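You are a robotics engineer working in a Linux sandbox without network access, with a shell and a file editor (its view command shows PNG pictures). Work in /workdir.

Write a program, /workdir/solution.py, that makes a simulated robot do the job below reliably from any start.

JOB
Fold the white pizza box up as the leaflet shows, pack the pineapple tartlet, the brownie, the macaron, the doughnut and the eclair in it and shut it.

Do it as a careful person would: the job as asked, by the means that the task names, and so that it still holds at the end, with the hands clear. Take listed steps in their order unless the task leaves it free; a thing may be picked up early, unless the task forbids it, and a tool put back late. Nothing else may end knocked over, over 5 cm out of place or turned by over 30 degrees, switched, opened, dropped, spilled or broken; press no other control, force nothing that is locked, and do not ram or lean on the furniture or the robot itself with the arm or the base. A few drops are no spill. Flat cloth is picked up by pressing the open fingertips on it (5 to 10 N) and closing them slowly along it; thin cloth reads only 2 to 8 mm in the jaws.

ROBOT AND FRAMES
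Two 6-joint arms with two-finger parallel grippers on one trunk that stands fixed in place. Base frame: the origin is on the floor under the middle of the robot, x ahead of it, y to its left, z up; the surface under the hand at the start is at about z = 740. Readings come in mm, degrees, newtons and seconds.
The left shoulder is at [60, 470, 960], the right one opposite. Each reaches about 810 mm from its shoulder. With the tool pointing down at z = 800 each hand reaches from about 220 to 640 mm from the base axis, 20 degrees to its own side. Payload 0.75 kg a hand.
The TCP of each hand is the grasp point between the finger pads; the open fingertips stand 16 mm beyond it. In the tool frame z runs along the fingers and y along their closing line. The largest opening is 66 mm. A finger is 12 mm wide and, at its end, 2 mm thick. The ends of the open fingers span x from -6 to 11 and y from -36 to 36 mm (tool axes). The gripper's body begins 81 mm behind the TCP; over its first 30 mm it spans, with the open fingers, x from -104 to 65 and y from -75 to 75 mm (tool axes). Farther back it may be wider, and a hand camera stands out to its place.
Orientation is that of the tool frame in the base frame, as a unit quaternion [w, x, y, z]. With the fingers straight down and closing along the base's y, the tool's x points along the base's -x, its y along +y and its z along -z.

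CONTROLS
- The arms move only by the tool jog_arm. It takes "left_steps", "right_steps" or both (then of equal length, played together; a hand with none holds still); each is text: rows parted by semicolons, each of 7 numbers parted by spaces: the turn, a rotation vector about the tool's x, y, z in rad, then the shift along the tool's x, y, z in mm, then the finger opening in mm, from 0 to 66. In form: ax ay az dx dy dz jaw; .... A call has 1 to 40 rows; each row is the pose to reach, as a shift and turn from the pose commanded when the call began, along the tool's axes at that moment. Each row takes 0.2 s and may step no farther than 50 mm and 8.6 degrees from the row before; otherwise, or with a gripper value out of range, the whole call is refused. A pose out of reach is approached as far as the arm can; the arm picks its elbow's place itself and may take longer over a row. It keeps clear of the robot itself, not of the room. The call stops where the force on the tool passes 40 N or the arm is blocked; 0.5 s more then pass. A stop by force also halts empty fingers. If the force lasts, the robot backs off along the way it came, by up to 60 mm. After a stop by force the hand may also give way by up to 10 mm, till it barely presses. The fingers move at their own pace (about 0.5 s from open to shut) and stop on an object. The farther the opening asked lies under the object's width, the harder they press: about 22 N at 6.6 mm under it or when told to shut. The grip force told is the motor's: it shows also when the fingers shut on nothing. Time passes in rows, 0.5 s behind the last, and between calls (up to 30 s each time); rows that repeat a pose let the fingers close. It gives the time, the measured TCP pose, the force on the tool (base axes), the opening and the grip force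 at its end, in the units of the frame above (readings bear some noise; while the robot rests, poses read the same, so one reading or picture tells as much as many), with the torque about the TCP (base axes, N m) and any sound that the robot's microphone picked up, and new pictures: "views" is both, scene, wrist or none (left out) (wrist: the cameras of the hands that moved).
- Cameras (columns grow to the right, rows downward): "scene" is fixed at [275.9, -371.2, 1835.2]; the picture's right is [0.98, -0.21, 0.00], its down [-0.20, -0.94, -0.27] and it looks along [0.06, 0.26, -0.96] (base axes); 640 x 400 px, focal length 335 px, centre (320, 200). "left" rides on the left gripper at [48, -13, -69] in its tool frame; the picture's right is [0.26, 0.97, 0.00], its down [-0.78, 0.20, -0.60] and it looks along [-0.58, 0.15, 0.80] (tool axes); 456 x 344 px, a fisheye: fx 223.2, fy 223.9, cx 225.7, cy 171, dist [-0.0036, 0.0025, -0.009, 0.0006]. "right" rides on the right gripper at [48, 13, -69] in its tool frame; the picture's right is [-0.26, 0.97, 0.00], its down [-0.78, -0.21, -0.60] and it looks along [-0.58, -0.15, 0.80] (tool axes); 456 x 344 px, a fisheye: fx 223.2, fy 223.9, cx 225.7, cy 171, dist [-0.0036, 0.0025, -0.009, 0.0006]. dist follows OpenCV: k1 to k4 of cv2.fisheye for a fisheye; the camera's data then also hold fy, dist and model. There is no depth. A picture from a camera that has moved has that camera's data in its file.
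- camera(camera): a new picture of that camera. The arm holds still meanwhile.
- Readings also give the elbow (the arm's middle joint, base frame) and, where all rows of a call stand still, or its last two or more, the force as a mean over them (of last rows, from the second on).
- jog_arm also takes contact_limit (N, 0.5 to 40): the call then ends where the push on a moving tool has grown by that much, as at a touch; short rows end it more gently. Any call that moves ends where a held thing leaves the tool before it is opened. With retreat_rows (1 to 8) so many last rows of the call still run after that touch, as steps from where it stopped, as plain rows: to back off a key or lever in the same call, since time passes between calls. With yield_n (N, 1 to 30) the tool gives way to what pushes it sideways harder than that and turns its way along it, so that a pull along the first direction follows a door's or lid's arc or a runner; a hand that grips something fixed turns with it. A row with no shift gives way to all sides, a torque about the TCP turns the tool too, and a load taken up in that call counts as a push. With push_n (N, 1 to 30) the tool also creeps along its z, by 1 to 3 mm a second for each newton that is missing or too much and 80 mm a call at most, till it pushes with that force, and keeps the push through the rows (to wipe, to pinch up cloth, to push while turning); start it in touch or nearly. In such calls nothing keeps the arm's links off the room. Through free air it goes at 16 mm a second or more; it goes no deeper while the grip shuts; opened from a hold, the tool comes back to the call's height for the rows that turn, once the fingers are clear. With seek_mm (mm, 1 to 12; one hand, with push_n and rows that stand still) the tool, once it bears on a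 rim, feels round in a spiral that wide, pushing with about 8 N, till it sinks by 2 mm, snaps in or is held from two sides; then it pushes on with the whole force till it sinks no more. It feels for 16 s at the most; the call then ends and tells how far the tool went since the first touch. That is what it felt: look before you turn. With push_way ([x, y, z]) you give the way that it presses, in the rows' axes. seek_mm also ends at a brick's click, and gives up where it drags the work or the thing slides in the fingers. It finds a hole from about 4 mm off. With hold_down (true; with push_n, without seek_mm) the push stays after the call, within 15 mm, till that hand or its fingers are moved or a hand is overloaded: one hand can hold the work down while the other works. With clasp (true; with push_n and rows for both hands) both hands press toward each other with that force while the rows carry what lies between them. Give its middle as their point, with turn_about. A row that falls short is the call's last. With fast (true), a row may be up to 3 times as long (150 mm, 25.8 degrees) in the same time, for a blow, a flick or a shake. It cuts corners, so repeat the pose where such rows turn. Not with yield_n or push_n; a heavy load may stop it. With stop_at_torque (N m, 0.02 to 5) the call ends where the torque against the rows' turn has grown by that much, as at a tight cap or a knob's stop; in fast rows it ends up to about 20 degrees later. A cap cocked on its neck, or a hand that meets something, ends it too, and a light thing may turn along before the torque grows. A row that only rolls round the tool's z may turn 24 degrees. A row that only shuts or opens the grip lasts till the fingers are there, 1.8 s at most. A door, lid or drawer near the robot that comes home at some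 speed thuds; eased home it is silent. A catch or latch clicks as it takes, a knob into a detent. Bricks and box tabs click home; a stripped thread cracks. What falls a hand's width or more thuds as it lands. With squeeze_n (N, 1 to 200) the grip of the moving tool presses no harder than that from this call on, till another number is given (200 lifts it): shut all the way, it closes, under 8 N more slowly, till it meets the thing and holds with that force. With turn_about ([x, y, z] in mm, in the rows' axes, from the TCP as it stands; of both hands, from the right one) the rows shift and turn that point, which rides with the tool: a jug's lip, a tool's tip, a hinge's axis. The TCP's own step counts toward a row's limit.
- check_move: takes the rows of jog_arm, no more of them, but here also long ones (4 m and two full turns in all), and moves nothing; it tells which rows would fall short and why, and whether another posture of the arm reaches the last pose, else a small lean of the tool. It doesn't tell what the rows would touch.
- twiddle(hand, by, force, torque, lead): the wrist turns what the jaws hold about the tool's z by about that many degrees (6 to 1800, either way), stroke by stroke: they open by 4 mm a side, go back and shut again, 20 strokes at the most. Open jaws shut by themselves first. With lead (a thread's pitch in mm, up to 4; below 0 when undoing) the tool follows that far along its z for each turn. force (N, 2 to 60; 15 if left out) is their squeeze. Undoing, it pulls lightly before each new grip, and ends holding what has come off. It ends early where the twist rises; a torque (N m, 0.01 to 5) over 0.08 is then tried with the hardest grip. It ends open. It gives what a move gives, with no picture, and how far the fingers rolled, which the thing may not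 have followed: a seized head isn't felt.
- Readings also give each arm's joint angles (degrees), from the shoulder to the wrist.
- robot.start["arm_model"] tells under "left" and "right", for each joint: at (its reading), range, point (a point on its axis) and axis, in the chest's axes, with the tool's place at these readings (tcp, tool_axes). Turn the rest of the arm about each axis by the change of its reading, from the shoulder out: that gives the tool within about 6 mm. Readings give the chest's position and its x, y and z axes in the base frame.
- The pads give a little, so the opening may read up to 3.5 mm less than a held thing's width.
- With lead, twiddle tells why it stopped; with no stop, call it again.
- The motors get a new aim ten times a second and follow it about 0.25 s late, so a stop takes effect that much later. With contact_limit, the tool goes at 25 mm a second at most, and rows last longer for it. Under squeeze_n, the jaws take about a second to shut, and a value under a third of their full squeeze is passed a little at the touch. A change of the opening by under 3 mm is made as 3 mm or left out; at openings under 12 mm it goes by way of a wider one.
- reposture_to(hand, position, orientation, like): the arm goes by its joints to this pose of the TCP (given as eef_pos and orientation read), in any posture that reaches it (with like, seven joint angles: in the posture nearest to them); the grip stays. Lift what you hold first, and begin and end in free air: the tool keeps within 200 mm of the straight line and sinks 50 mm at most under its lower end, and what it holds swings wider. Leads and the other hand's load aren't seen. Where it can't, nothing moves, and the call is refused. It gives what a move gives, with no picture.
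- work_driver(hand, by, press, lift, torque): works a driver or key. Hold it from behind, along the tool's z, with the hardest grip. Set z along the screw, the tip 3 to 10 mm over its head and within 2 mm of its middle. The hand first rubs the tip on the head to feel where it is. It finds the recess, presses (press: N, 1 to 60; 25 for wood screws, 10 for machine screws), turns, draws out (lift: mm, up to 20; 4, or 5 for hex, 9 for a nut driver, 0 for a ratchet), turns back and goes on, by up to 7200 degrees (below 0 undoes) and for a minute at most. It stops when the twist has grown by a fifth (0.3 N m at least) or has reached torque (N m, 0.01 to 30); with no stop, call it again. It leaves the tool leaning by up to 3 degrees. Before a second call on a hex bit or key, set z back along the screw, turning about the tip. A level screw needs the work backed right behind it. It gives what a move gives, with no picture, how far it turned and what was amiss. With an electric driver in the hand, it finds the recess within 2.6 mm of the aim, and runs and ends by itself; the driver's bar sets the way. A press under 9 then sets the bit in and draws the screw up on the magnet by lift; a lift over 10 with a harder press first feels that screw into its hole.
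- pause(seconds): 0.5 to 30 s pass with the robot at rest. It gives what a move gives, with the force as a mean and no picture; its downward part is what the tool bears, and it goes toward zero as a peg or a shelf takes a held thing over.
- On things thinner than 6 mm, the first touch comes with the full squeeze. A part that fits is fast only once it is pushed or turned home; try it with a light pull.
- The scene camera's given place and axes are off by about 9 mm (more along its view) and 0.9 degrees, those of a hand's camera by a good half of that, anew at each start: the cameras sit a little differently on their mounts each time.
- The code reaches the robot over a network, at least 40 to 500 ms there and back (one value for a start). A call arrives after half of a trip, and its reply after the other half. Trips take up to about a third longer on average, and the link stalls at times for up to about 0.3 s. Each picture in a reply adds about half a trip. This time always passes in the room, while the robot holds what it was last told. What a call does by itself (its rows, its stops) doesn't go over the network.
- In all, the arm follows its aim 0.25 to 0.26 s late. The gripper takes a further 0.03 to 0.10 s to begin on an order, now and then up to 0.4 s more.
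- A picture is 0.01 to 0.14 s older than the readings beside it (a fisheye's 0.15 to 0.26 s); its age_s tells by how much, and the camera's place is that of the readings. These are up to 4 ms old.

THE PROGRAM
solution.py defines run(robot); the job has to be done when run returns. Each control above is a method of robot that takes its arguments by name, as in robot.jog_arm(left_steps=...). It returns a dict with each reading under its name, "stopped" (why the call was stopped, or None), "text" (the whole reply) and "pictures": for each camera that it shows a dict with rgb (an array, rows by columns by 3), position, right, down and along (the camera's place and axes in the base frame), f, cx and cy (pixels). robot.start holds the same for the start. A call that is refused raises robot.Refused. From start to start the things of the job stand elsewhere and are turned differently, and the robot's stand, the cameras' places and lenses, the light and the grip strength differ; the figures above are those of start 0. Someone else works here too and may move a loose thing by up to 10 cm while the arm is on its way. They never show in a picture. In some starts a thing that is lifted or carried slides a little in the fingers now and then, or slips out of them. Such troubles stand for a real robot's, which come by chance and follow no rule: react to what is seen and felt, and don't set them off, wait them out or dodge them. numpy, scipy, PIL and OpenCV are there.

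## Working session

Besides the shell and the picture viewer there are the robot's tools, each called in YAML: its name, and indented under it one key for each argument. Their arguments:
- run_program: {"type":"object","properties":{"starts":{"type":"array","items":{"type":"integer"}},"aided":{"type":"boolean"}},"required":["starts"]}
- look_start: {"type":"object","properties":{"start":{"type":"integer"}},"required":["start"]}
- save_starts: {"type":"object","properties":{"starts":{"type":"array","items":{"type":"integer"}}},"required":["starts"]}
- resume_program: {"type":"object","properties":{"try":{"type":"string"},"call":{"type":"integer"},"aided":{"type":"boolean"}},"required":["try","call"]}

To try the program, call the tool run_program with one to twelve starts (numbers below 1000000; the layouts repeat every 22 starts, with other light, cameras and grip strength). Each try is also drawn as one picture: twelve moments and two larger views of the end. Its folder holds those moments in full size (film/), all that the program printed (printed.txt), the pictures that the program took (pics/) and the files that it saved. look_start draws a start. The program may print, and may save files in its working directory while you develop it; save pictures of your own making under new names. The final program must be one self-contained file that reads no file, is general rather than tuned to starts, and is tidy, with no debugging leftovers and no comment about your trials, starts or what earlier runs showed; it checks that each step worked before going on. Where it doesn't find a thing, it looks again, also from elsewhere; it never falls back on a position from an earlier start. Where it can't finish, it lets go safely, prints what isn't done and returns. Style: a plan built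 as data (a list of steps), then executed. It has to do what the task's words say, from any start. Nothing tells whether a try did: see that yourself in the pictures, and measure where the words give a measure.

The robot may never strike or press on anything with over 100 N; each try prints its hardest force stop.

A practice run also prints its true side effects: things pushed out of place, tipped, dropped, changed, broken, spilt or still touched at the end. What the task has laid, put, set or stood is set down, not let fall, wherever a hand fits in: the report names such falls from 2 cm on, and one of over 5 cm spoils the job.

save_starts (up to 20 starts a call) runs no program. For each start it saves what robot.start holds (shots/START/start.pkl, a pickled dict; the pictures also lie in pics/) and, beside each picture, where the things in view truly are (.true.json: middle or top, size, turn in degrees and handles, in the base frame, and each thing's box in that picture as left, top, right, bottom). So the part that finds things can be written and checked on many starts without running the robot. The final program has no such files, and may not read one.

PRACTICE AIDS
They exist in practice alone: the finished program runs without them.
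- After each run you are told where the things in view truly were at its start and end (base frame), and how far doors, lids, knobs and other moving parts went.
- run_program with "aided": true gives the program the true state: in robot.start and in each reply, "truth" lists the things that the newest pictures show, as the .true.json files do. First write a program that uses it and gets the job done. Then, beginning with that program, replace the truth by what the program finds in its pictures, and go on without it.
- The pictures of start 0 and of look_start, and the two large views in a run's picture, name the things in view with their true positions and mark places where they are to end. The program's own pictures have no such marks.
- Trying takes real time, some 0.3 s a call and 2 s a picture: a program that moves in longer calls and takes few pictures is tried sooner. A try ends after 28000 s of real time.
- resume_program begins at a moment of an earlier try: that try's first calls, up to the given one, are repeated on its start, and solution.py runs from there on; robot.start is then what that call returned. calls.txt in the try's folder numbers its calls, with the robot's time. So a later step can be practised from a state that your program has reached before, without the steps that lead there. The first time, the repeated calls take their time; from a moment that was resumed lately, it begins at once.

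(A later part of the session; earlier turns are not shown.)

```bash
cd /workdir; cat core/e_motion.py core/h_plan.py
```

```text
'## Moving the arms'
ROW_TIME,MOST_ROWS,WIDEST=.2,40,66.
class Way:
    """A waypoint: at is the place of one fingertip (finger 1 or -1) or of the point between both (0).

    The hand exerts force there. With pinch the jaws are told to shut, and jaw is the width they should meet. rest
    counts rows of standing still. A free waypoint is reached by the joints, any other along a straight line.
    """
    def __init__(s,at,R,jaw=0.,finger=0,force=(0,0,0),pinch=False,speed=120.,rest=0,free=False):
        s.at,s.R,s.force=np.array(at,float),R,np.array(force,float)
        s.jaw,s.finger,s.pinch=jaw,finger,pinch
        s.speed,s.rest,s.free=speed,rest,free
    def but(s,**changes): return Way(**{**vars(s),'rest':0,'free':False,**changes})
    def plus(s,shift,**changes): return s.but(at=s.at+shift,**changes)
    def up(s,mm,**changes): return s.plus(UP*mm,**changes)
    def back(s,mm,**changes): return s.plus(-s.R[:,2]*mm,**changes)
    @property
    def tip(s):
        """From the TCP to the fingertip."""
        return s.R@[3.,s.finger*(s.jaw/2+.5),15.6]
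    @property
    def tcp(s): return s.at-s.tip
def blend(a,b,part):
    at,jaw,finger,force=(p+(q-p)*part for p,q in zip((a.at,a.jaw,a.finger,a.force),(b.at,b.jaw,b.finger,b.force)))
    return Way(at,a.R@rotmat(rotvec(a.R.T@b.R)*part),jaw,finger,force,b.pinch)
Row=namedtuple('Row','way goal aim')
class Arm:
    """One arm. A row's goal is the joint readings wanted; its aim lies so far beyond that the force results."""
    def __init__(s,rig,side):
        s.rig,s.side,s.world=rig,side,rig.world; s.read(rig.reply)
        s.command,s.trend,s.holding=s.q,np.zeros(6),None; s.slack,s.unsure=False,True
        s.row=Row(s.way_at(s.q,s.width,0),s.q,s.q)
    def read(s,reply): s.q,s.width=joint_readings(s.side,reply),reply[s.side+'_width']
    def way_at(s,q,jaw,finger,**more):
        way=Way(*s.world.tool(s.side,q),jaw,finger,**more)
        return way.plus(way.tip)
    @property
    def way(s):
        """The waypoint at which the hand was last told to be."""
        last=s.row.way
        return s.way_at(s.row.goal,last.jaw,last.finger,force=last.force,pinch=last.pinch)
    @property
    def here(s):
        """Where the hand is."""
        return s.way_at(s.q,s.width,s.row.way.finger)
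    def halt(s):
        s.row=Row(s.row.way.but(jaw=s.width,force=(0,0,0)),s.q,s.q); s.slack,s.holding=False,None
    def joints(s,way):
        """The joint readings for a waypoint, or None if it is out of reach."""
        q=s.world.readings(s.side,way.tcp,way.R)
        return q if q is not None and ((q>JOINT_RANGES[:,0])&(q<JOINT_RANGES[:,1])).all() else None
    def eased(s,way):
        """The waypoint, leaned about its fingertip as little as the arm's reach demands."""
        axis=np.cross(unit((way.at-SHOULDER[s.side])*[1,1,0]),UP)
        for lean in np.radians(np.arange(0,55,.5)):
            leaned=way.but(R=rotmat(axis*lean)@way.R,rest=way.rest,free=way.free); q=s.world.readings(s.side,leaned.tcp,leaned.R)
            if q is not None and q[2]>JOINT_RANGES[2,0]+2 and q[1]<JOINT_RANGES[1,1]-1: return leaned
        return way
    def leg(s,start,end,count):
        """So many rows from the row start to the waypoint end."""
        rows,last=[],s.joints(end)
        for part in np.arange(1,count+1)/count:
            way=blend(start.way,end,part)
            q=None if last is None else start.goal+(last-start.goal)*part if end.free else s.joints(way)
            if q is None: raise Trouble(f'the {s.side} hand cannot reach {end.at.round()}')
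            wrench=np.r_[way.force,np.cross(way.tip,way.force)]/1000
            rows.append(Row(way,q,q+jacobian(s.side,q).T@wrench/JOINT_STIFFNESS))
        return rows
    def rows_needed(s,start,end):
        a=start.way
        count=max(length(end.at-a.at)/end.speed/ROW_TIME,length(end.force-a.force)/2,abs(end.jaw-a.jaw)/25,1)
        while True:
            count=int(np.ceil(count)); poses=[forward(s.side,row.goal) for row in [start]+s.leg(start,end,count)]
            stride=max(max(length(p-q)/26,turn_between(A,B)/6.6) for (p,A),(q,B) in zip(poses,poses[1:]))
            if stride<=1: return count
            count*=stride
    def text(s,rows):
        """The rows as jog_arm takes them, with the joints' sag and friction made up for."""
        origin,axes=tcp,R=forward(s.side,s.command); lines=[]
        for row in rows:
            step=row.aim-s.row.aim; s.trend,s.row=np.where(np.abs(step)>.02,np.sign(step),s.trend),row
            sag,trail=joint_play(s.side,row.goal); wanted=row.aim-sag+trail*s.trend; far,turned=forward(s.side,wanted)
            s.command=s.command+(wanted-s.command)/max(length(far-tcp)/48,turn_between(R,turned)/8.3,1)
            tcp,R=forward(s.side,s.command); jaw=0 if row.way.pinch else np.clip(row.way.jaw,0,WIDEST)
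            lines.append(' '.join(f'{x:.5f}' for x in (*rotvec(axes.T@R),*(tcp-origin)@axes,jaw)))
        return '; '.join(lines)
    def sync(s):
        """Makes the commanded pose a known one."""
        command=s.q-joint_play(s.side,s.q)[0]; tcp,R=forward(s.side,command); x,y,z,w=Rotation.from_matrix(R).as_quat().tolist()
        s.halt(); s.rig.take(s.rig.robot.reposture_to(hand=s.side,position=tcp.tolist(),orientation=[w,x,y,z])); s.command,s.unsure=command,False
    def go(s,*ways,**options): return s.rig.move({s.side:ways},**options)
    def clearance(s,way,solids,most):
        return gap(finger_solids(way)+palm_solids(way),solids,most)
    def route(s,goal):
        """Waypoints up, across and down to the goal, clear of the box on the way across."""
        start,goal=s.way.but(force=(0,0,0),pinch=False),s.eased(goal); box=box_solids(s.world.pose,s.world.angles)
        for height in TABLE+np.array([72,100,130,165,200,240,280]):
            first,last=(s.eased(w.up(max(0,height-min(w.tcp[2]+w.but(finger=k).tip[2] for k in (-1,1))))) for w in (start,goal))
            last=last.but(force=(0,0,0),speed=160.,free=True); rows=s.leg(Row(first,s.joints(first) if s.joints(first) is not None else s.q,None),last,9)
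            if all(s.clearance(s.way_at(row.goal,row.way.jaw,0),box,12)>=12 for row in rows): break
        return [first,last,goal.but(rest=goal.rest)]
    def travel(s,goal):
        """Goes to a waypoint in free air, and makes sure of the commanded pose there if a stop has blurred it."""
        s.go(*s.route(goal))
        if s.unsure: s.sync(); s.go(goal.up(8),goal)
FOLDING_PLACE,PACKING_PLACE=np.array([412.,-88,0]),np.array([415.,12,0])
LOOKOUTS={'left':((-20,215,135),aimed(-90,5)),'right':((0,-280,135),aimed(90,5))}
Hold=namedtuple('Hold','side at R force')
class Rig:
    """The robot with what it knows. place is where the box is being worked on."""
    def __init__(s,robot):
        s.robot,s.reply,s.world=robot,robot.start,World(robot.start); s.place=FOLDING_PLACE
        s.clicks,s.stock=0,Stock(s)
        s.arms={side:Arm(s,side) for side in HANDS}; s.left,s.right=s.arms.values()
    def take(s,reply):
        s.reply=reply; s.clicks+=sum(line.count('click') for line in reply['text'].splitlines() if 'heard' in line)
        for arm in s.arms.values(): arm.read(reply)
    @property
    def axes(s): return rz(s.world.pose[2])
    def at(s,u,v,z,pose=None):
        """A point of the box's frame in the base frame."""
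        x,y,turn=s.world.pose if pose is None else pose
        return rz(turn)@[u,v,z]+[x,y,TABLE]
    def local(s,point): return (point-s.at(0,0,0))@s.axes
    def way(s,at,R,*more,**named):
        """A waypoint given in the box's frame."""
        return Way(s.at(*at),s.axes@R,*more,**named)
    def rows(s,paths):
        """The rows of the hands for their waypoints, which they reach together."""
        rows={side:[s.arms[side].row._replace(way=s.arms[side].way)] for side in paths}
        for ways in zip(*paths.values()):
            ends={side:s.arms[side].eased(way) for side,way in zip(paths,ways)}
            count=max(s.arms[side].rows_needed(rows[side][-1],end) for side,end in ends.items())
            for side,end in ends.items():
                rows[side]+=s.arms[side].leg(rows[side][-1],end,count); rows[side]+=rows[side][-1:]*max(way.rest for way in ways)
        return {side:them[1:] for side,them in rows.items()}
    def move(s,paths,slips=6,**options):
        """Moves the hands along their waypoints, going on so many times when card slips off a finger."""
        rows=s.rows(paths); total,done=max(map(len,rows.values())),0
        while done<total:
            for side,arm in s.arms.items():
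                if arm.slack: rows.setdefault(side,[arm.row]*total)
                arm.slack=False
            steps={side+'_steps':s.arms[side].text(them[done:done+MOST_ROWS]) for side,them in rows.items()}
            s.take(s.robot.jog_arm(views='none',**steps,**options)); stopped=s.reply['stopped']
            if not stopped and 'out of reach' not in s.reply['text']:
                done+=MOST_ROWS
                continue
            for side,arm in s.arms.items():
                if stopped or side in rows: arm.command=arm.q-.45*joint_play(side,arm.q)[0]; arm.slack=arm.unsure=True
            if not (slips and stopped and 'left the tool' in stopped):
                for side in paths: s.arms[side].halt()
                raise Stopped(stopped or 'a row fell short')
            slips-=1; done+=int(re.search(r'row (\d+)',stopped)[1])-1
    def shot(s,camera):
        picture=Picture(s.robot.camera(camera=camera)['pictures'][camera])
        return Shot(camera,picture,s.arms[camera].q if camera in HANDS else None)
    def look(s,*cameras,otherwise=()):
        """Looks how the box stands, and makes sure that it has not been moved."""
        before=s.world.pose.copy(); s.world.loosen(2,.6); s.world.otherwise=[*s.world.otherwise,*otherwise]
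        if not s.world.find([s.shot(camera) for camera in cameras]): raise Trouble('the box is not to be seen')
        if length(s.world.pose[:2]-before[:2])>20 or abs(s.world.pose[2]-before[2])>8: raise Trouble('the box has moved')
    def release(s,arm):
        """Ends a hold, or any other force of the hand."""
        arm.holding=None
        if arm.way.force.any(): arm.go(arm.way.but(force=(0,0,0)))
    def park(s,*arms):
        """Takes the hands to their lookouts, high enough to be clear of the box."""
        for arm in arms:
            at,R=LOOKOUTS[arm.side]; way=Way(s.at(*at,s.place),R,WIDEST); box=box_solids(s.world.pose,s.world.angles)
            while arm.clearance(way,box,20)<20: way=way.up(20)
            s.release(arm)
            if length(arm.way.at-way.at)>5: arm.travel(way)
    def hold(s,hold):
        """Presses the box down with one hand, the other being out of the way."""
        arm=s.arms[hold.side]
        if arm.holding is not hold:
            s.park(s.left if arm is s.right else s.right); s.release(arm)
            arm.travel(s.way(hold.at,hold.R,WIDEST).up(70)); s.look(*HANDS); spot=s.way(hold.at,hold.R)
            arm.go(spot.up(70),spot.up(8),spot.but(speed=40),spot.but(force=-UP*hold.force)); arm.holding=hold
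    def survey(s):
        """Finds the box anew from both lookouts and the scene camera."""
        s.park(s.left,s.right); s.world.loosen(6,2)
        return s.world.find([s.shot(camera) for camera in (*HANDS,'scene')])
    def let_go(s):
        """Backs both hands out of wherever they are."""
        for arm in s.arms.values():
            s.release(arm); way=arm.here.but(jaw=min(WIDEST,arm.width+14*arm.way.pinch))
            arm.go(way.but(rest=2),way.back(55),squeeze_n=200)
'## The plan'
class Step(NamedTuple):
    """act(rig, *arguments) does the step and check(rig) tells if it holds. Up to a final step, none is done again."""
    what:str
    act:Callable
    arguments:tuple
    check:Callable
    final:bool=False
def bent(**least): return lambda rig:all(rig.world.angles[name]>angle for name,angle in least.items())
def packed(*pastries): return lambda rig:all(pastry in rig.stock.packed for pastry in pastries)
WALL_F=Flap('sideF','right',(HALF_WIDTH,-60),0,51.2,-90,10)
WALL_N=Flap('sideN','right',(-HALF_WIDTH,-60),180,51.2,-90,-10)
WING_N=Flap('wingN','right',(-LID_HALF_WIDTH,-235),180,43.8,-90)
WING_F=Flap('wingF','right',(LID_HALF_WIDTH,-295),0,43.8,-90,most_lean=45)
LIP=Flap('lip','right',(0,LID_END),-90,43.7,-90)
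BACK_N,BACK_F,FRONT_N,FRONT_F=Corner('backEarN'),Corner('backEarF'),Corner('frontEarN'),Corner('frontEarF',35)
PLAN=[Step('find the box',find_box,(),bent()),
      Step('fold up the far side wall',fold_wall,(WALL_F,),bent(sideF=65)),
      Step('fold up the near side wall',fold_wall,(WALL_N,),bent(sideN=65)),
      Step('fold in the near back ear',fold_ear,(BACK_N,),bent(backEarN=72)),
      Step('fold in the far back ear',fold_ear,(BACK_F,),bent(backEarF=72)),
      Step('fold in the near front ear',fold_ear,(FRONT_N,),bent(frontEarN=72)),
      Step('straighten the near side wall',lean_wall,(FRONT_N,96),bent(sideN=78)),
      Step('fold in the far front ear',fold_ear,(FRONT_F,),bent(frontEarF=72)),
      Step('straighten the far side wall',lean_wall,(FRONT_F,96),bent(sideF=78)),
      Step('fold up the front wall',raise_front,(),bent(front=25)),
      Step('roll the inner wall over until its tabs click',tuck_front,(),bent(front=80,top=65,inner=75),final=True),
      Step('fold the near wing of the lid',fold_lid_flap,(WING_N,176),bent(wingN=89.5)),
      Step('fold the far wing of the lid',fold_lid_flap,(WING_F,176),bent(wingF=89.5)),
      Step('fold the lip of the lid',fold_lid_flap,(LIP,138),bent(lip=52)),
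      Step('look over the flaps',look_at_box,(),bent()),
      Step('lift the lid off the table',lift_lid,(),bent(back=6)),
      Step('fold up the back wall with the lid',raise_back,(),bent(back=16),final=True),
      Step('find the pastries',find_pastries,PASTRIES,bent()),
      *[Step(f'pack the {pastry.name}',pack,(pastry,),packed(pastry)) for pastry in PASTRIES],
      Step('look over the packed box',look_over,(),packed(*PASTRIES)),
      Step('shut the lid',shut_lid,(),bent(back=82,lid=84))]
MOST_TRIES=4
def recover(rig):
    """Lets go, and looks at everything anew from the lookouts."""
    for _ in range(3):
        try:
            rig.let_go()
            if rig.survey(): return
        except (Trouble,rig.robot.Refused): continue
def attempt(rig,step):
    """Does one step, and tells whether it has worked."""
    try:
        step.act(rig,*step.arguments)
    except (Trouble,rig.robot.Refused) as trouble:
        print(f'Trouble with "{step.what}": {trouble}'); recover(rig)
        return False
    return step.check(rig)
def run(robot):
    rig,steps,tries,done=Rig(robot),PLAN,Counter(),set()
    while True:
        open_steps=[step for step in steps if step not in done or not step.check(rig)]
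        if not open_steps or tries[open_steps[0]]>=MOST_TRIES: break
        step=open_steps[0]; tries[step]+=1; done.discard(step)
        if attempt(rig,step):
            done.add(step)
            if step.final: steps=steps[steps.index(step)+1:]
    if open_steps:
        recover(rig); print('Not done: '+'; '.join(step.what for step in open_steps))
    else: print('The box is folded, packed and shut.')
```

```bash
cd /workdir; cat core/a_geometry.py core/b_box.py core/d_world.py; cat hooks.py
```

```text
"""Folds the pizza box, packs the five pastries in it and shuts it. The job is the list PLAN at the end.

Lengths are in mm, angles in degrees, forces in N. The box's own frame has its origin on the table under the middle
of the base, with u across the box and v toward its front wall. Panels on the side of +u end in F (far from the
robot), those on the side of -u in N (near). A hinge's angle is 0 while the blank lies flat.
"""
import re
from collections import Counter, namedtuple
from typing import Callable, NamedTuple
import cv2
import numpy as np
from scipy import ndimage
from scipy.spatial import ConvexHull
from scipy.spatial.transform import Rotation
'## Geometry'
HANDS=('left','right')
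UP=np.array([0,0,1.])
class Trouble(Exception):
    """A step cannot go on as planned."""
class Stopped(Trouble):
    """A move ended early."""
def sin(angle): return np.sin(np.radians(angle))
def cos(angle): return np.cos(np.radians(angle))
def bearing(v): return np.degrees(np.arctan2(v[1],v[0]))
def wrapped(angle,period=360): return (angle+period/2)%period-period/2
def length(v): return np.linalg.norm(v,axis=-1)
def unit(v): return np.asarray(v,float)/(length(v)[...,None]+1e-12)
def rx(a): return np.array([[1,0,0],[0,cos(a),-sin(a)],[0,sin(a),cos(a)]])
def ry(a): return np.array([[cos(a),0,sin(a)],[0,1,0],[-sin(a),0,cos(a)]])
def rz(a): return np.array([[cos(a),-sin(a),0],[sin(a),cos(a),0],[0,0,1]])
def rotvec(R): return Rotation.from_matrix(R).as_rotvec()
def rotmat(radians): return Rotation.from_rotvec(radians).as_matrix()
def turn_between(A,B): return np.degrees(length(rotvec(A.T@B)))
def aimed(heading,tilt,roll=0.):
    """Tool axes: fingers tilted from straight down toward the heading. At roll 0 the camera is on the underside."""
    return rz(heading)@ry(-tilt)@np.diag([-1.,1,-1])@rz(roll)
'## The arms as mechanisms'
FLANGE=np.array([[0,0,1.],[0,1,0],[-1,0,0]])
UPPER_ARM,FOREARM,WRIST_TO_TCP,ELBOW_CRANK=305.94,300.,199.8,11.31
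JOINT_RANGES=np.array([[-173,173],[-102,68],[27,176],[-173,173],[12,124],[-173,173.]])
JOINT_STIFFNESS=np.array([2.7,4.6,4.6,1.8,6.,1.])
SHOULDER={'left':np.array([60,470.,960]),'right':np.array([60,-470.,960])}
JOINT_SIGNS={'left':np.array([-1,1,1,-1,1,-1.]),'right':np.ones(6)}
def linkage(side,q):
    """The TCP, the tool's axes, and a point and the direction of each joint's axis."""
    q=np.asarray(q)*JOINT_SIGNS[side]; shoulder,waist=SHOULDER[side],rz(q[0])
    elbow=shoulder+waist@ry(q[1]+ELBOW_CRANK)@[0,0,UPPER_ARM]
    forearm=waist@ry(q[1]+q[2]-90); wrist=elbow+forearm@[FOREARM,0,0]
    rolled=forearm@rx(q[3]); bent=rolled@ry(q[4]); R=bent@rx(q[5])@FLANGE
    axes=np.array([UP,waist[:,1],waist[:,1],forearm[:,0],rolled[:,1],bent[:,0]])*JOINT_SIGNS[side][:,None]
    return wrist+R[:,2]*WRIST_TO_TCP,R,np.array([shoulder,shoulder,elbow,wrist,wrist,wrist]),axes
def forward(side,q): return linkage(side,q)[:2]
def jacobian(side,q):
    tcp,_,points,axes=linkage(side,q)
    return np.vstack([np.cross(axes,tcp-points).T,axes.T])
def inverse(side,tcp,R):
    """The joint angles for a pose of the tool, elbow up, or None if it is out of reach."""
    d=tcp-R[:,2]*WRIST_TO_TCP-SHOULDER[side]; level=length(d[:2])
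    c=(UPPER_ARM**2+d@d-FOREARM**2)/(2*UPPER_ARM*length(d))
    if abs(c)>=1: return None
    lean=np.degrees(np.arctan2(level,d[2])-np.arccos(c))
    dip=bearing([level-UPPER_ARM*sin(lean),UPPER_ARM*cos(lean)-d[2]])
    M=(rz(bearing(d))@ry(dip)).T@R@FLANGE.T
    wrist=[bearing([-M[2,0],M[1,0]]),np.degrees(np.arccos(np.clip(M[0,0],-1,1))),bearing([M[0,2],M[0,1]])]
    return np.array([bearing(d),lean-ELBOW_CRANK,dip+90-lean+ELBOW_CRANK,*wrist])*JOINT_SIGNS[side]
def joint_readings(side,reply):
    """The six joint angles, refined by the finer reading of the TCP."""
    q=np.delete(reply[side+'_joint angles'],2)
    miss=np.array(reply[side+'_eef_pos'])-forward(side,q)[0]
    return q+np.degrees(np.linalg.lstsq(jacobian(side,q)[:3],miss,rcond=None)[0])
def joint_play(side,q):
    """How far each joint sags from its command, and how far friction makes it trail."""
    _,R,points,axes=linkage(side,q); shoulder,elbow,wrist=points[1:4]
    masses=[(.8,shoulder+(elbow-shoulder)*.68),(.79,elbow+(wrist-elbow)*.37),(.42,wrist-(wrist-elbow)*.17),(.865,wrist+R[:,2]*101.6)]
    load=sum(axes[1]@np.cross((centre-shoulder)/1000,-9.81*mass*UP) for mass,centre in masses)
    return np.array([0,.13+.16*load,.17,0,.08,0]),np.array([.13,.67+.06*load,.37,.14,.22,.17])
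'## The box'
TABLE,CARD=740.,2.8
HALF_WIDTH,HALF_DEPTH,RIM=101.6,106.6,53.8
INNER_CREASE,INNER_END,LID_END,LID_HALF_WIDTH=164.4,213.1,-361.3,97.
Panel=namedtuple('Panel','parent pivot axis outline cut')
def blank():
    """The panels of the flat blank. An outline starts with the crease; cut numbers its free edges."""
    panels={}
    def add(name,parent,out,outline,cut):
        outline=np.c_[outline,np.zeros(len(outline))]
        panels[name]=Panel(parent,(outline[0]+outline[1])/2,np.cross([*out,0.],UP),outline,cut)
    def strip(name,parent,first,last,cut=()):
        outline=[(-first[0],first[1]),first,last,(-last[0],last[1])]
        add(name,parent,(0,np.sign(last[1])),outline,cut)
    strip('base',None,(HALF_WIDTH,-HALF_DEPTH),(HALF_WIDTH,HALF_DEPTH))
    strip('front','base',(HALF_WIDTH,HALF_DEPTH),(HALF_WIDTH,157.6),(1,3))
    strip('top','front',(98.5,157.6),(98.5,INNER_CREASE))
    strip('inner','top',(98.5,INNER_CREASE),(96.4,INNER_END),(1,2,3))
    strip('back','base',(HALF_WIDTH,-HALF_DEPTH),(HALF_WIDTH,-157.7),(1,3))
    strip('lid','back',(LID_HALF_WIDTH,-157.7),(LID_HALF_WIDTH,LID_END))
    strip('lip','lid',(93,LID_END),(81,-405),(1,2,3))
    wall=np.array([(HALF_WIDTH,-103.3),(HALF_WIDTH,103.3),(152.8,103.3),(152.8,-103.3)])
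    front_ear=np.array([(103.5,103.3),(150.9,103.3),(150.9,143),(141.6,162.9),(103.5,162.9)])
    back_ear=np.array([(103.5,-103.3),(151.2,-103.3),(151.2,-141.5),(142,-161.2),(103.5,-161.2)])
    wing=np.array([(97,-355.5),(97,-162),(113,-171),(129,-188.5),(140.8,-212),(140.8,-338.5)])
    for end,sign in (('N',-1),('F',1)):
        add('side'+end,'base',(sign,0),wall*[sign,1],(2,))
        add('frontEar'+end,'side'+end,(0,1),front_ear*[sign,1],(1,2,3,4))
        add('backEar'+end,'side'+end,(0,-1),back_ear*[sign,1],(1,2,3,4))
        add('wing'+end,'lid',(sign,0),wing*[sign,1],(1,2,3,4,5))
    return panels
PANELS=blank()
NAMES=list(PANELS)
HINGES=NAMES[1:]
def borders(outline):
    """The edges of a convex outline as start, end and outward direction."""
    ends=np.roll(outline,-1,0); out=unit(np.cross(ends-outline,UP))
    return outline,ends,out*np.sign(((outline-outline.mean(0))*out).sum(1))[:,None]
BORDERS={name:borders(panel.outline) for name,panel in PANELS.items()}
def outside(name,points):
    """How far points, in the blank's coordinates, lie outside a panel's outline."""
    starts,_,out=BORDERS[name]
    return (points@out.T-(starts*out).sum(1)).max(-1)
def frames(pose,angles):
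    """Rotation and shift of each panel, from the flat blank's coordinates to the base frame."""
    placed={'base':(rz(pose[2]),np.array([pose[0],pose[1],TABLE+CARD/2]))}
    for name in HINGES:
        panel=PANELS[name]; R,shift=placed[panel.parent]; fold=rotmat(panel.axis*np.radians(angles[name]))
        placed[name]=(R@fold,shift+R@(panel.pivot-fold@panel.pivot))
    return placed
def outlines(pose,angles): return [PANELS[name].outline@R.T+shift for name,(R,shift) in frames(pose,angles).items()]
def sprung(angle):
    """Where a crease comes to rest after it was bent this far."""
    return max(0.,.6*angle-8.5)
'## Solid shapes'
def block(xs,ys,zs): return np.array([(x,y,z) for x in xs for y in ys for z in zs],float)
class Solid:
    """A convex body: its faces, and points along its edges."""
    def __init__(s,corners,step=6.):
        hull=ConvexHull(corners); s.faces=np.unique(hull.equations.round(5),axis=0)
        on_face=np.abs(corners@s.faces[:,:3].T+s.faces[:,3])<.02
        edges=[corners[[i,j]] for i in hull.vertices for j in hull.vertices if i<j and (on_face[i]&on_face[j]).sum()>1]
        s.points=np.vstack([np.linspace(a,b,2+int(length(a-b)/step)) for a,b in edges])
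        s.middle=corners.mean(0); s.size=length(corners-s.middle).max()
Placed=namedtuple('Placed','solid R shift')
def gap(these,those,most):
    """The least distance between two lists of placed solids, up to most."""
    for a in these:
        for b in those:
            apart=length(a.R@a.solid.middle+a.shift-b.R@b.solid.middle-b.shift)
            if apart<a.solid.size+b.solid.size+most:
                for one,other in ((a,b),(b,a)):
                    points=(one.solid.points@one.R.T+one.shift-other.shift)@other.R
                    most=min(most,(points@other.solid.faces[:,:3].T+other.solid.faces[:,3]).max(1).min())
    return most
FINGER=np.vstack([block((-1.8,7.8),(0,2.4),(15.6,)),block((-22,20),(5.5,27),(-42,)),block((-22,20),(8,38),(-81,))])
FINGERS={1:Solid(FINGER,3.),-1:Solid(FINGER*[1,-1,1],3.)}
PALM=[Solid(block((-28,28),(-75,75),(-112,-81))),Solid(block((-34,34),(-34,34),(-225,-112)),12.),Solid(block((-112,-30),(-23,23),(-140,-96))),Solid(block((28,65),(-28,28),(-100,-60)))]
def finger_solids(way,which=(1,-1)): return [Placed(FINGERS[k],way.R,way.tcp+way.R[:,1]*k*way.jaw/2) for k in which]
def palm_solids(way): return [Placed(solid,way.R,way.tcp) for solid in PALM]
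SLABS={name:Solid(np.vstack([panel.outline+UP*CARD/2,panel.outline-UP*CARD/2]),4.) for name,panel in PANELS.items()}
def box_solids(pose,angles): return [Placed(SLABS[name],*frame) for name,frame in frames(pose,angles).items()]
'## What is known'
Shot=namedtuple('Shot','camera picture q')
class World:
    """The errors of the arms and cameras, and the state of the box, as one mean x with its covariance P.

    An arm has six joint offsets, a shift of its foot, and a shift and a turn of its camera on the hand.
    otherwise lists other angles at which hinges may have ended up since the box was last seen.
    """
    PARTS={'left':np.arange(15),'right':np.arange(15,30),'scene':np.arange(30,36)}
    BOX=np.arange(36,39+len(HINGES))
    def __init__(s,start):
        arm=[1,.7,.7,2.5,2.5,2.5]+[4,4,3]+[7,6,9,.5,.5,.5]
        s.P=np.diag(np.array(arm+arm+[8,8,14,.7,.7,.7]+[20,20,5]+[.3]*len(HINGES))**2.); s.x=np.zeros(len(s.P))
        s.mounts,s.otherwise={},[]
        for side in HANDS:
            picture=Picture(start['pictures'][side]); tcp,R=forward(side,joint_readings(side,start))
            s.mounts[side]=(R.T@(picture.eye-tcp),R.T@picture.R)
    @property
    def pose(s): return s.x[s.BOX[:3]]
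    @property
    def angles(s): return dict(zip(HINGES,s.x[s.BOX[3:]]))
    def reset(s,i,value,spread):
        s.x[i]=value; s.P[i,:]=s.P[:,i]=0; s.P[i,i]=spread**2
    def expect(s,spread,**angles):
        for name,angle in angles.items(): s.reset(s.BOX[3+HINGES.index(name)],angle,spread)
    def expect_pose(s,pose,mm,degrees):
        for i,value,spread in zip(s.BOX,pose,(mm,mm,degrees)): s.reset(i,value,spread)
    def loosen(s,mm,degrees):
        s.P[s.BOX[:3],s.BOX[:3]]+=np.square([mm,mm,degrees])
    def tool(s,side,q,x=None):
        """Where the tool truly is at these readings."""
        errors=(s.x if x is None else x)[s.PARTS[side]]; tcp,R=forward(side,q+errors[:6])
        return tcp+errors[6:9],R
    def readings(s,side,tcp,R):
        """The joint readings at which the tool is truly there, or None."""
        errors=s.x[s.PARTS[side]]; q=inverse(side,tcp-errors[6:9],R)
        return None if q is None else q-errors[:6]
    def view(s,shot,x=None):
        """The shot's picture with the camera where it truly was."""
        errors=(s.x if x is None else x)[s.PARTS[shot.camera]]
        if shot.camera=='scene': return shot.picture.moved(errors)
        tcp,R=s.tool(shot.camera,shot.q,x); on_hand=shot.picture.placed(*s.mounts[shot.camera]).moved(errors[9:])
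        return on_hand.placed(tcp+R@on_hand.eye,R@on_hand.R)
    def learn(s,A,before,change,after):
        """Takes in that A x has moved by change, and that its covariance went from before to after."""
        K=s.P@A.T@np.linalg.inv(before); P=s.P-K@(before-after)@K.T
        s.x,s.P=s.x+K@change,(P+P.T)/2
    def see_fingers(s,shot,width):
        """Finds where the camera sits on the hand from the outline of the fingers, and tells if it has."""
        def outline(mount):
            project=picture.moved(mount).project; pixels=project(points)
            normal=unit((project(points+.1*tangents)-pixels)[:,::-1]*[1,-1])
            return pixels,normal*np.sign(((pixels-project(inside))*normal).sum(1))[:,None]
        picture=shot.picture.placed(*s.mounts[shot.camera]); grey=np.float32(picture.rgb).mean(2); dark=.45*np.percentile(grey,90)
        index=s.PARTS[shot.camera][9:]; before=s.P[np.ix_(index,index)]; information=np.linalg.inv(before)
        points,tangents,inside=finger_marks(width); aside=np.arange(-21,22,1.5); shifts=block(aside,aside,np.arange(-39,40,3))@picture.R.T
        pixels,normal=picture.project(points-shifts[:,None]),outline(np.zeros(6))[1]
        within,without=sample(grey,pixels-3*normal),sample(grey,pixels+3*normal)
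        mount=np.r_[shifts[(np.tanh((without-within)/30)*(within<dark)).sum(1).argmax()],0,0,0]
        for reach in (6,4,2):
            pixels,normal=outline(mount)
            across=np.arange(-reach-4,reach+4.01,.25); profile=sample(grey,pixels[:,None]+normal[:,None]*across[:,None])
            rise=ndimage.gaussian_filter1d(profile,3,axis=1,order=1)[:,16:-16]*(profile[:,4:-28]<dark)
            offset,change=across[16:-16][rise.argmax(1)],np.zeros(6)
            J=np.array([((outline(mount+.02*e)[0]-pixels)*normal).sum(1)/.02 for e in np.eye(6)]).T
            for sigma in np.geomspace(reach,max(reach/5,.5),5):
                found=(rise.max(1)>2)/(1+((offset-J@change)/sigma)**2)**2; weight=found/max(sigma,1.)**2
                H=J.T@(J*weight[:,None])+information
                change=np.linalg.solve(H,J.T@(weight*offset)-information@(mount-s.x[index]))
            mount=mount+change
        if found.mean()>.6: s.learn(np.eye(len(s.x))[index],before,mount-s.x[index],np.linalg.inv(H))
        return found.mean()>.6
    def fit(s,shots):
        """The best fit of the box to the shots, and the arguments with which learn takes it in."""
        pictures=[s.view(shot) for shot in shots]; first=6*len(shots)
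        A=np.zeros((first+len(s.BOX),len(s.x))); A[first:,s.BOX]=np.eye(len(s.BOX))
        for k,(shot,picture) in enumerate(zip(shots,pictures)):
            for i in s.PARTS[shot.camera]:
                other=s.view(shot,s.x+.05*np.eye(len(s.x))[i])
                A[6*k:6*k+6,i]=np.r_[other.eye-picture.eye,np.degrees(rotvec(other.R@picture.R.T))]/.05
        before=A@s.P@A.T+np.diag(np.square(([.6]*3+[.15]*3)*len(shots)+[.01]*len(s.BOX)))
        expected=np.r_[np.zeros(first),s.x[s.BOX]]; fit=adjust(pictures,expected,before)
        return fit,fit and (A,before,fit.y-expected,fit.covariance)
    def see(s,shots):
        """Brings the knowledge in line with the shots."""
        start,tried=(s.x,s.P),[]
        for angles in ({},*s.otherwise):
            s.x,s.P=start[0].copy(),start[1].copy(); s.expect(9.,**angles); fit,lesson=s.fit(shots)
            if fit and fit.share>.5: tried.append((fit.merit-4*bool(angles),s.x,s.P,lesson,fit))
        if not tried:
            s.x,s.P=start
            return None
        _,s.x,s.P,lesson,fit=max(tried,key=lambda t:t[0]); s.learn(*lesson)
        return fit
    def search(s,shots,span,swing):
        """Like see, for a box that may be anywhere within span and swing."""
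        start,pictures=(s.x.copy(),s.P.copy()),[s.view(shot) for shot in shots]
        rough=search(pictures,s.pose,s.angles,span,swing)
        s.expect_pose(search(pictures,rough,s.angles,25,5),12,4); fit=s.see(shots)
        if not fit: s.x,s.P=start
        return fit
    def find(s,shots):
        """Sees the box where it is expected or, if that fits poorly, wherever else it fits much better."""
        start=s.x.copy(),s.P.copy(); fit=s.see(shots)
        if not fit or fit.share<.7:
            near=s.x,s.P; s.x,s.P=start; elsewhere=s.search(shots,120,35)
            if elsewhere and elsewhere.merit>(fit.merit if fit else 10)+15: fit=elsewhere
            else: s.x,s.P=near
        if fit: s.otherwise=[]
        return fit
import pickle,traceback,time as _time,os
np.set_printoptions(precision=1,suppress=True,linewidth=200)
TN={'right side':'sideN','left side':'sideF','right front ear':'frontEarN','left front ear':'frontEarF','right back ear':'backEarN','left back ear':'backEarF','front wall':'front','wall top':'top','inner wall':'inner','back wall':'back','right lid wing':'wingN','left lid wing':'wingF','lid flap':'lip'}
class D: n=0; truth={}; things={}; shown={}; rig=None; skip=[]; done=[]; raw={}; gauge=np.array([4.,-2,0]); t=0; note=''
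def true_state(o):
    T=o.get('truth') or []; out={}; D.fresh=[]
    if isinstance(T,dict): T=T['things']
    for t in T:
        n=t['name'].replace('white pizza box','').strip()
        if n=='': out['pose']=np.array([*t['centre'][:2],t['yaw']%360-180]); out['tilt']=t.get('tilt')
        elif 'now' in t: out[TN.get(n,n)]=t['now']
        else: D.things[n]=t; D.fresh.append(n)
    return out
def ints(v): return ','.join('%d'%round(x) for x in v)
def log(*a):
    with open('log.txt','a') as f: print(*a,file=f)
class Counted:
    def __init__(s,robot): s.robot=robot
    def __getattr__(s,k):
        v=getattr(s.robot,k)
        if k in ('start','Refused'): return v
        def call(**kw):
            o=v(**kw); D.n+=1; D.truth=true_state(o); D.t=o.get('t',D.t); D.kw=kw
            if k=='camera': D.raw[kw['camera']]=dict(o['pictures'][kw['camera']])
            return o
        return call
def where():
    f=[x for x in traceback.extract_stack() if x.filename.endswith('solution.py') and x.lineno<CORE_LINES and x.name not in ('move','go','travel','take','run','attempt','<genexpr>')]
    return '%s:%d'%(f[-1].name,f[-1].lineno) if f else ''
def changes():
    T=D.truth; out=[]
    if 'pose' in T and (np.abs(T['pose']-D.shown.get('pose',0)).max()>.5 or T['tilt']): out.append('P'+ints(T['pose'])+(' TILT%s'%T['tilt'] if T['tilt'] else '')); D.shown['pose']=T['pose']
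    for k in HINGES:
        if k in T and abs(T[k]-D.shown.get(k,0))>1.5: out.append('%s=%.0f'%(k,T[k])); D.shown[k]=T[k]
    return out
_take=Rig.take
def take(s,o):
    _take(s,o); out=['#%d t%.0f'%(D.n,D.t),where()]
    for k,a in s.arms.items():
        if k+'_steps' in D.kw:
            h,g=a.here,a.way; out.append(f"|{k[0]} {ints(s.local(h.at))} off {ints(s.axes.T@(h.at-g.at))} w{a.width:.0f}/{g.jaw:.0f} F {ints(o[k+'_ft_force'])}")
    log(*out,*changes(),*[l[:170] for l in o['text'].split('\n') if 'heard' in l or 'out of reach' in l],*(['STOP',o['stopped'][:110]] if o['stopped'] else []))
Rig.take=take
def correct(W):
    T=D.truth
    if 'pose' in T:
        p=T['pose']+D.gauge
        if length((p-W.pose)[:2])>9 or abs(p[2]-W.pose[2])>3: log('   CORRECT pose',W.pose,p); W.expect_pose(p,3,1)
    for k,v in T.items():
        if k in HINGES and abs(v-W.angles[k])>9: log('   CORRECT',k,round(W.angles[k]),v); W.expect(3.,**{k:v})
_find=World.find
def find(W,shots):
    otherwise=W.otherwise
    pickle.dump(dict(x=W.x,P=W.P,mounts=W.mounts,shots=[(s.camera,D.raw[s.camera],s.q) for s in shots],truth=D.truth,known=dict(D.shown),otherwise=otherwise,where=where()),open(f'see{D.n}.pkl','wb'))
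    t0=_time.process_time(); f=_find(W,shots); T=D.truth; sp=np.sqrt(np.diag(W.P))[W.BOX[3:]]
    bad=[f'{k}={v:.0f}~{s:.0f}({T[k]:.0f})' for (k,v),s in zip(W.angles.items(),sp) if k in T and abs(v-T[k])>3]
    log('  see',D.n,'+'.join(s.camera[0] for s in shots),f and '%d %.2f m%.0f'%(len(f.marks['kind']),f.share,f.merit),W.pose,'err',W.pose-T['pose'] if 'pose' in T else '?',*bad,'%.1fs'%(_time.process_time()-t0))
    if f and 'pose' in T and 'find_box' in where(): D.gauge=(W.pose-T['pose'])*[1,1,0]
    if 'fix' in MODE and 'find_box' not in where(): correct(W); return f or True
    return f
World.find=find
_glance=Stock.glance; _sightings=sightings
def sightings(picture,plan,pastry):
    out=list(_sightings(picture,plan,pastry)); D.sight[pastry]=out; D.pic=picture; return out
def glance(s):
    D.sight={}; known=s.stands; t0=_time.process_time(); seen=_glance(s); out=[]
    pickle.dump(dict(raw=D.raw['left'],eye=D.pic.eye,R=D.pic.R,things={k:D.things[k] for k in D.fresh},gauge=D.gauge,known={p.name:tuple(v) for p,v in known.items()},where=where()),open(f'gl{D.n}.pkl','wb'))
    for p in PASTRIES:
        t=D.things.get(p.name); T=None if t is None else np.array(t['centre'][:2])+D.gauge[:2]
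        if p in seen:
            l,st=[x for x in D.sight[p] if x[1].foot is seen[p]][0]
            out.append(f'{p.name[:3]} {l:.2f} '+(ints(seen[p][:2]) if T is None else 'e'+ints(seen[p][:2]-T)+(f" {wrapped(st.turn-t['yaw']-90,p.symmetry):.0f}d" if p.symmetry else '')+(f" tilt{t['tilt']}" if t.get('tilt') else ''))+(' in' if p in s.packed else ''))
        elif D.sight[p] and max(x[0] for x in D.sight[p])>p.least-.2: out.append(f'({p.name[:3]} {max(x[0] for x in D.sight[p]):.2f})')
    log('  glance',D.n,where(),' | '.join(out))
    return seen
Stock.glance=glance
_attempt=attempt
ARM=('command','trend','slack','holding')
def state(rig):
    holds={id(v):k for k,v in globals().items() if isinstance(v,Hold)}
    arms={k:dict(command=a.command,trend=a.trend,slack=a.slack,unsure=a.unsure,holding=holds.get(id(a.holding)),row=(vars(a.row.way),a.row.goal,a.row.aim),q=a.q,width=a.width) for k,a in rig.arms.items()}
    return dict(x=rig.world.x,P=rig.world.P,mounts=rig.world.mounts,arms=arms,packing=rig.place is PACKING_PLACE,clicks=rig.clicks,stands={p.name:tuple(v) for p,v in rig.stock.stands.items()},done=list(D.done),gauge=D.gauge,things=D.things,shown=D.shown)
def attempt(rig,step):
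    if step.what in D.skip: D.skip.remove(step.what); D.done.append(step.what); return True
    if STOP and STOP in step.what: raise SystemExit
    D.done=[w for w in D.done if w!=step.what]
    pickle.dump(state(rig),open(f'st{D.n}.pkl','wb')); log('== STEP',step.what,'at call',D.n); ok=_attempt(rig,step)
    if ok: D.done.append(step.what)
    else: log('== FAILED',step.what); D.fails=getattr(D,'fails',0)+1
    if D.fails>=MOST_FAILS if not ok else False: raise SystemExit
    return ok
_print=print
def print(*a,**k):
    if 'file' not in k: log('PRINT',*a); _print('#%d'%D.n,*[str(x)[:150] for x in a])
    else: _print(*a,**k)
def restored(robot,path):
    d=pickle.load(open(path,'rb')); start=robot.start; real=World.__init__
    def init(s,_): real(s,pickle.load(open('/workdir/shots/0/start.pkl','rb'))); s.x,s.P,s.mounts=d['x'],d['P'],d['mounts']
    World.__init__=init; _init=Rig.__init__
    class Started(Counted): start=property(lambda s:{**start,**{k+n:v for k,a in d['arms'].items() for n,v in (('_joint angles',list(np.insert(a['q'],2,0))),('_eef_pos',list(forward(k,a['q'])[0])),('_width',a['width']))}})
    def rig_init(s,r):
        _init(s,r); s.place=PACKING_PLACE if d['packing'] else FOLDING_PLACE; s.clicks=d['clicks']; [s.stock.note(p,Stand(*d['stands'][p.name])) for p in PASTRIES if p.name in d['stands']]
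        for k,v in d['arms'].items():
            a=s.arms[k]; a.command,a.trend,a.slack=v['command'],v['trend'],v['slack']; a.unsure=v.get('unsure',False); a.holding=globals().get(v['holding']); a.row=Row(Way(**v['row'][0]),*v['row'][1:])
    Rig.__init__=rig_init; D.skip=list(d['done']); D.gauge=d['gauge']; D.things=d['things']; D.shown=d['shown']
    return Started(robot)
_run=run
def run(robot):
    true_state(robot.start)
    if RESUME: D.n=int(RESUME[1]); robot=restored(robot,f'/workdir/runs/{RESUME[0]}/st{RESUME[1]}.pkl')
    else: robot=Counted(robot)
    try: _run(robot)
    except SystemExit: pass
    _print('end t%.0f'%D.t,'cpu%.0f'%_time.process_time(),len(D.done),'steps')
START=int(os.getcwd().split('start')[-1]) if 'start' in os.getcwd() else -1
INJECT={}
exec(open('/workdir/inject.py').read())
```

```bash
cd /workdir; cat /tmp/strokes.py; python /tmp/strokes.py '06[68]'; cat stk.sh; cat sk.sh; cat lg.py
```

```text
import re,glob,sys
for f in sorted(glob.glob(f'/workdir/runs/{sys.argv[1]}_start*/log.txt')):
    out=[];L=open(f).read().split('== STEP ')
    for blk in L:
        rows=[l for l in blk.splitlines() if re.match(r'#\d+ t\d+ stroke:',l)]
        if not rows: continue
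        name={'fold up the far':'sideF','fold up the nea':'sideN','fold up the fro':'inner','fold the near w':'wingN','fold the far wi':'wingF','fold the lip of':'lip'}[blk[:15]]
        s=''
        for l in rows:
            w=re.search(r'w(\d+)/(\d+)',l); a=re.search(name+r'=(-?\d+)',l)
            if w[2]=='66': s+=(a[1] if a else '.')+' '
        out.append(f'{name}:{s}')
    print(f.split('/')[-2][4:],'|'.join(out))
start0 sideF:12 30 |sideN:. 11 27 40 |inner:4 |wingN:13 31 |wingF:14 30 |lip:11 30 
start1 sideF:12 31 |sideN:13 30 |inner:-2 |wingN:12 30 |wingF:13 30 |lip:15 33 
start15 sideF:11 31 |sideN:13 29 |inner:0 |wingN:13 30 |wingF:. 25 37 |lip:11 31 
start16 sideF:12 33 |sideN:14 29 |inner:4 |wingN:12 30 |wingF:. 17 34 |lip:12 31 
start17 sideF:12 30 |sideN:13 29 |inner:5 |wingN:13 31 |wingF:. 15 30 |lip:14 33 
start18 sideF:. 24 37 |sideN:14 29 |inner:3 |wingN:12 30 |wingF:. . . 15 30 |lip:. 28 50 
start19 sideF:12 31 |sideN:13 30 |inner:3 |wingN:11 31 |wingF:. 28 |lip:13 30 
start20 sideF:12 30 |sideN:14 29 |inner:4 |wingN:13 30 |wingF:. 15 30 |lip:13 32 
start21 sideF:. 27 41 |sideN:. 26 38 |inner:4 |wingN:12 29 |wingF:. . 15 30 |lip:12 31 
start6 sideF:12 29 |sideN:12 28 39 |inner:3 |wingN:13 29 |wingF:14 29 |lip:11 30 
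start8 sideF:2 14 33 |sideN:11 28 |inner:4 |wingN:. 25 39 |wingF:. 26 |lip:13 32 
start9 sideF:12 31 |sideN:12 28 |inner:2 |wingN:12 30 |wingF:13 30 |lip:11 31 
start22 sideF:. 28 |sideN:13 28 |inner:4 |wingN:. 15 24 28 |wingF:. . . . . . . |wingF:14 30 
start26 sideF:. 14 29 |sideN:. . . 12 28 |inner:4 |wingN:12 29 |wingF:. . . . . . . |wingF:. . . . . . . |wingF:. . . . . . . 
start28 sideF:12 30 |sideN:. |sideN:13 29 |inner:4 |wingN:14 32 |wingF:. 15 32 
start32 sideF:. 27 |sideN:. . 12 28 |inner:4 |wingN:. 28 |wingF:. . . 25 37 
start33 sideF:12 32 |sideN:. 12 28 |inner:3 |wingN:. . 13 31 |wingF:13 30 
#!/bin/bash
# stk.sh RUN START STEPWORDS N
awk -v w="$3" 'index($0,"== STEP")&&index($0,w){on=1} on' runs/$(printf %03d $1)_start$2/log.txt | grep -v PRINT | sed -E 's/ t[0-9]+ ([a-z_]{4})[a-z_]*:[0-9]*([0-9]{2})/ \1\2/; s/STOP stopped in (row [0-9]+ \(\w+).*([0-9]{2} N|left the tool).*/STOP \1 \2/' | cut -c1-150 | head -${4:-30}
#!/bin/bash
# sk.sh RUN START PATTERN : compact log lines
grep -E "$3" runs/$(printf %03d $1)_start$2/log.txt | grep -v PRINT | sed -E 's/ t[0-9]+ [a-z_]+:[0-9]*([0-9]{2})/ \1/; s/STOP stopped in (row [0-9]+ \(\w+).*([0-9]{2} N|left the tool).*/STOP \1 \2/' | cut -c1-${4:-140}
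import sys,re,glob
run,st,a,b=sys.argv[1:5]; on=False
for l in open(f'/workdir/runs/{int(run):03d}_start{st}/log.txt'):
    m=re.match(r'#(\d+)|  see (\d+)',l)
    if m: on=int(a)<=int(m[1] or m[2])<=int(b)
    if on and not l.startswith('PRINT'): print(re.sub(r'STOP stopped in (row \d+ \(\w+).*?(\d+ N|left the tool).*',r'STOP \1 \2',l.rstrip())[:200])
```

```bash
cd /workdir; ls runs | tail -30; grep -n "RES\|TRY" runs/075_start26/log.txt | cut -c1-260; cat runs/067_start26/printed.txt
```

```text
066_start19
066_start20
066_start21
066_start6
066_start8
066_start9
067_start22
067_start23
067_start24
067_start25
067_start26
067_start27
067_start28
067_start29
067_start30
067_start31
067_start32
067_start33
068_start22
068_start26
068_start28
068_start32
068_start33
069_start26
070_start26
071_start26
072_start26
073_start26
074_start26
075_start26
4:TRY wingF squeeze 3 5 23 0 None
13:RES 1.7:-0.1/50.8/3 3.9:-0.2/50.6/3 6.0:-0.1/50.6/3 8.2:-0.0/50.6/3 9.3:0.9/50.6/3 0.2:6.9/36.1/1
16:RES rest 0.3
17:TRY wingF squeeze 5 5 23 0 None
27:RES 2.2:-0.3/50.4/6 3.9:-0.3/50.4/6 6.5:-0.3/50.2/6 8.8:-0.3/50.2/6 10.8:-0.3/49.9/6 12.6:0.4/49.9/6 0.1:7.7/35.2/2
30:RES rest 0.1
31:TRY wingF squeeze 3 -4 23 0 None
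38:RES 2.3:-0.1/46.4/6 4.3:-0.0/42.7/7 6.2:-0.2/40.3/9 7.8:0.0/40.0/3
41:RES rest 0.3
42:TRY wingF squeeze 3 5 23 1.2 None
52:RES 1.7:-0.2/47.5/2 4.0:-0.2/47.5/2 6.5:-0.3/47.3/4 8.2:-0.2/47.3/3 10.0:0.3/47.3/3 0.1:6.5/30.1/2
55:RES rest 0.1
58:TRY lip squeeze 3 8 18 0 None
70:RES 2.2:-0.2/46.0/3 4.4:-0.2/46.0/2 6.7:-0.3/45.8/2 8.7:-0.3/45.8/3 11.0:-0.2/45.5/2 13.0:-0.3/45.5/2 14.2:-0.3/45.5/4 15.1:-0.3/45.3/4 16.0:-0.3/45.3/3
73:RES rest 0.7
74:TRY lip squeeze 5 8 18 0 None
86:RES 2.6:-0.4/45.5/6 4.8:-0.5/45.5/7 6.7:-0.5/45.3/7 9.1:-0.5/45.3/6 11.2:-0.6/45.3/5 13.6:-0.6/45.1/5 14.5:-0.6/45.1/6 15.6:-0.6/45.1/6 16.6:-0.6/45.1/5
89:RES rest 1.8
Trouble with "fold up the far side wall": the box does not come to its place
Trouble with "fold up the front wall": stopped in row 6 (left hand): the force on the tool passed its limit at 40 N (the readings are from after the stop); the commanded pose is now the measured one
Trouble with "fold the far wing of the lid": the flap does not rise
Trouble with "fold the far wing of the lid": the flap does not rise
Trouble with "fold the far wing of the lid": the flap does not rise
Trouble with "fold the far wing of the lid": the flap does not rise
Not done: fold the far wing of the lid; fold the lip of the lid; look over the flaps; lift the lid off the table; fold up the back wall with the lid; find the pastries; pack the pineapple tartlet; pack the brownie; pack the macaron; pack the doughnut; pack the eclair; look over the packed box; shut the lid
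```

```bash
cd /workdir; for r in 069 070 071 072 073; do echo == $r; grep -h "RES\|TRY\|PROBE\|probe" runs/${r}_start26/log.txt | cut -c1-230; done; ls runs/071_start26 | head -20
```

```text
== 069
TRY dip 0 squeeze 9
TRY dip 1.5 squeeze 9
TRY dip 3 squeeze 9
TRY dip 0 squeeze 14
TRY dip 1.5 squeeze 14
== 070
TRY dip 0 squeeze 9 5 23
TRY dip 0 squeeze 12 5 23
TRY dip 0 squeeze 15 5 23
== 071
TRY dip 0 squeeze 6.5 5 23
TRY dip 2 squeeze 9 5 23
TRY dip 4 squeeze 9 5 23
== 072
TRY dip 0 squeeze 9 5 23 0
RES 1.7:-0.2/50.4/8 3.9:-0.2/50.4/8 6.1:-0.2/50.4/8 8.5:-0.3/50.2/7 10.9:-0.2/50.2/7 13.0:-0.2/49.9/6 13.4:0.5/49.9/6 0.1:7.8/32.6/2
RES rest 0.2
TRY dip 0 squeeze 15 5 23 0
RES 2.3:-0.0/42.0/11 4.2:-0.3/37.6/13
RES rest 0.4
TRY dip 0 squeeze 9 -3 23 0
RES 2.3:-0.4/49.7/9 4.7:-0.4/49.7/8 6.6:-0.5/49.7/8 9.2:-0.5/49.5/7 11.3:-0.5/49.5/7 12.6:0.2/49.5/8 0.1:7.7/33.7/2
RES rest 0.1
TRY dip 0 squeeze 9 5 14 0
RES 1.6:-0.1/50.8/6 4.1:-0.2/50.6/6 6.4:-0.2/50.2/8 8.2:-0.2/50.2/8 10.6:-0.2/49.9/8 13.1:0.0/49.9/7 13.1:0.5/49.9/7 0.1:7.5/29.9/1
RES rest 0.2
TRY dip 0 squeeze 9 5 23 12
RES 1.9:-0.0/49.7/6 4.1:-0.1/49.5/6 6.3:-0.1/49.5/6 8.6:-0.2/49.5/5 10.9:-0.2/49.5/5 13.3:-0.2/49.3/9 14.1:-0.2/49.1/9 15.0:-0.0/49.1/9 0.1:7.8/28.4/1
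RES rest 0.1
TRY dip 0 squeeze 9 5 23 -12
RES 1.4:0.2/51.0/6 3.9:0.1/50.8/6 6.0:0.2/50.8/6 8.2:0.2/50.8/6 10.5:0.2/50.2/8 12.7:0.2/49.9/8 13.8:0.1/49.9/7 14.7:0.3/49.9/7 0.1:8.8/34.8/1
RES rest 0.2
TRY dip 0 squeeze 9 13 23 0
RES 1.6:-0.2/50.2/9 3.8:-0.3/49.9/9 6.2:-0.4/49.9/8 8.3:-0.3/49.7/8 10.4:-0.2/49.7/8 12.7:-0.3/49.5/7 14.0:-0.2/49.5/7 14.9:0.0/49.5/7 14.8:0.6/49.5/7 0.1:8.6/31.5/0
RES rest 0.2
== 073
TRY squeeze 12 5 23
RES 8.6:-0.3/50.2/10/20,5,8 12.0:-0.3/49.9/10/17,4,7 13.5:0.3/49.7/10/14,2,8 0.1:8.2/31.9/1/3,2,15
RES rest 0.2
TRY squeeze 12 5 35
RES 8.4:-0.3/50.6/10/20,5,16 12.7:-0.3/50.6/10/21,5,16 14.4:-0.1/50.4/10/13,3,17 0.1:11.2/46.2/0/14,4,20 0.2:9.0/30.8/0/2,2,23
RES rest 0.3
TRY squeeze 15 5 35
RES 8.6:-0.3/49.5/13/21,4,15 12.2:-0.4/49.3/15/16,4,16 14.0:-0.3/49.1/16/20,5,18 16.0:-0.0/48.8/15/20,4,18 18.2:0.2/48.6/14/20,5,18 2.7:4.8/17.2/4/-7,-1,25
RES rest 2.8
calls.txt
film
film.png
log.txt
pics
printed.txt
see214.pkl
see219.pkl
see228.pkl
see233.pkl
solution.py
st212.pkl
```

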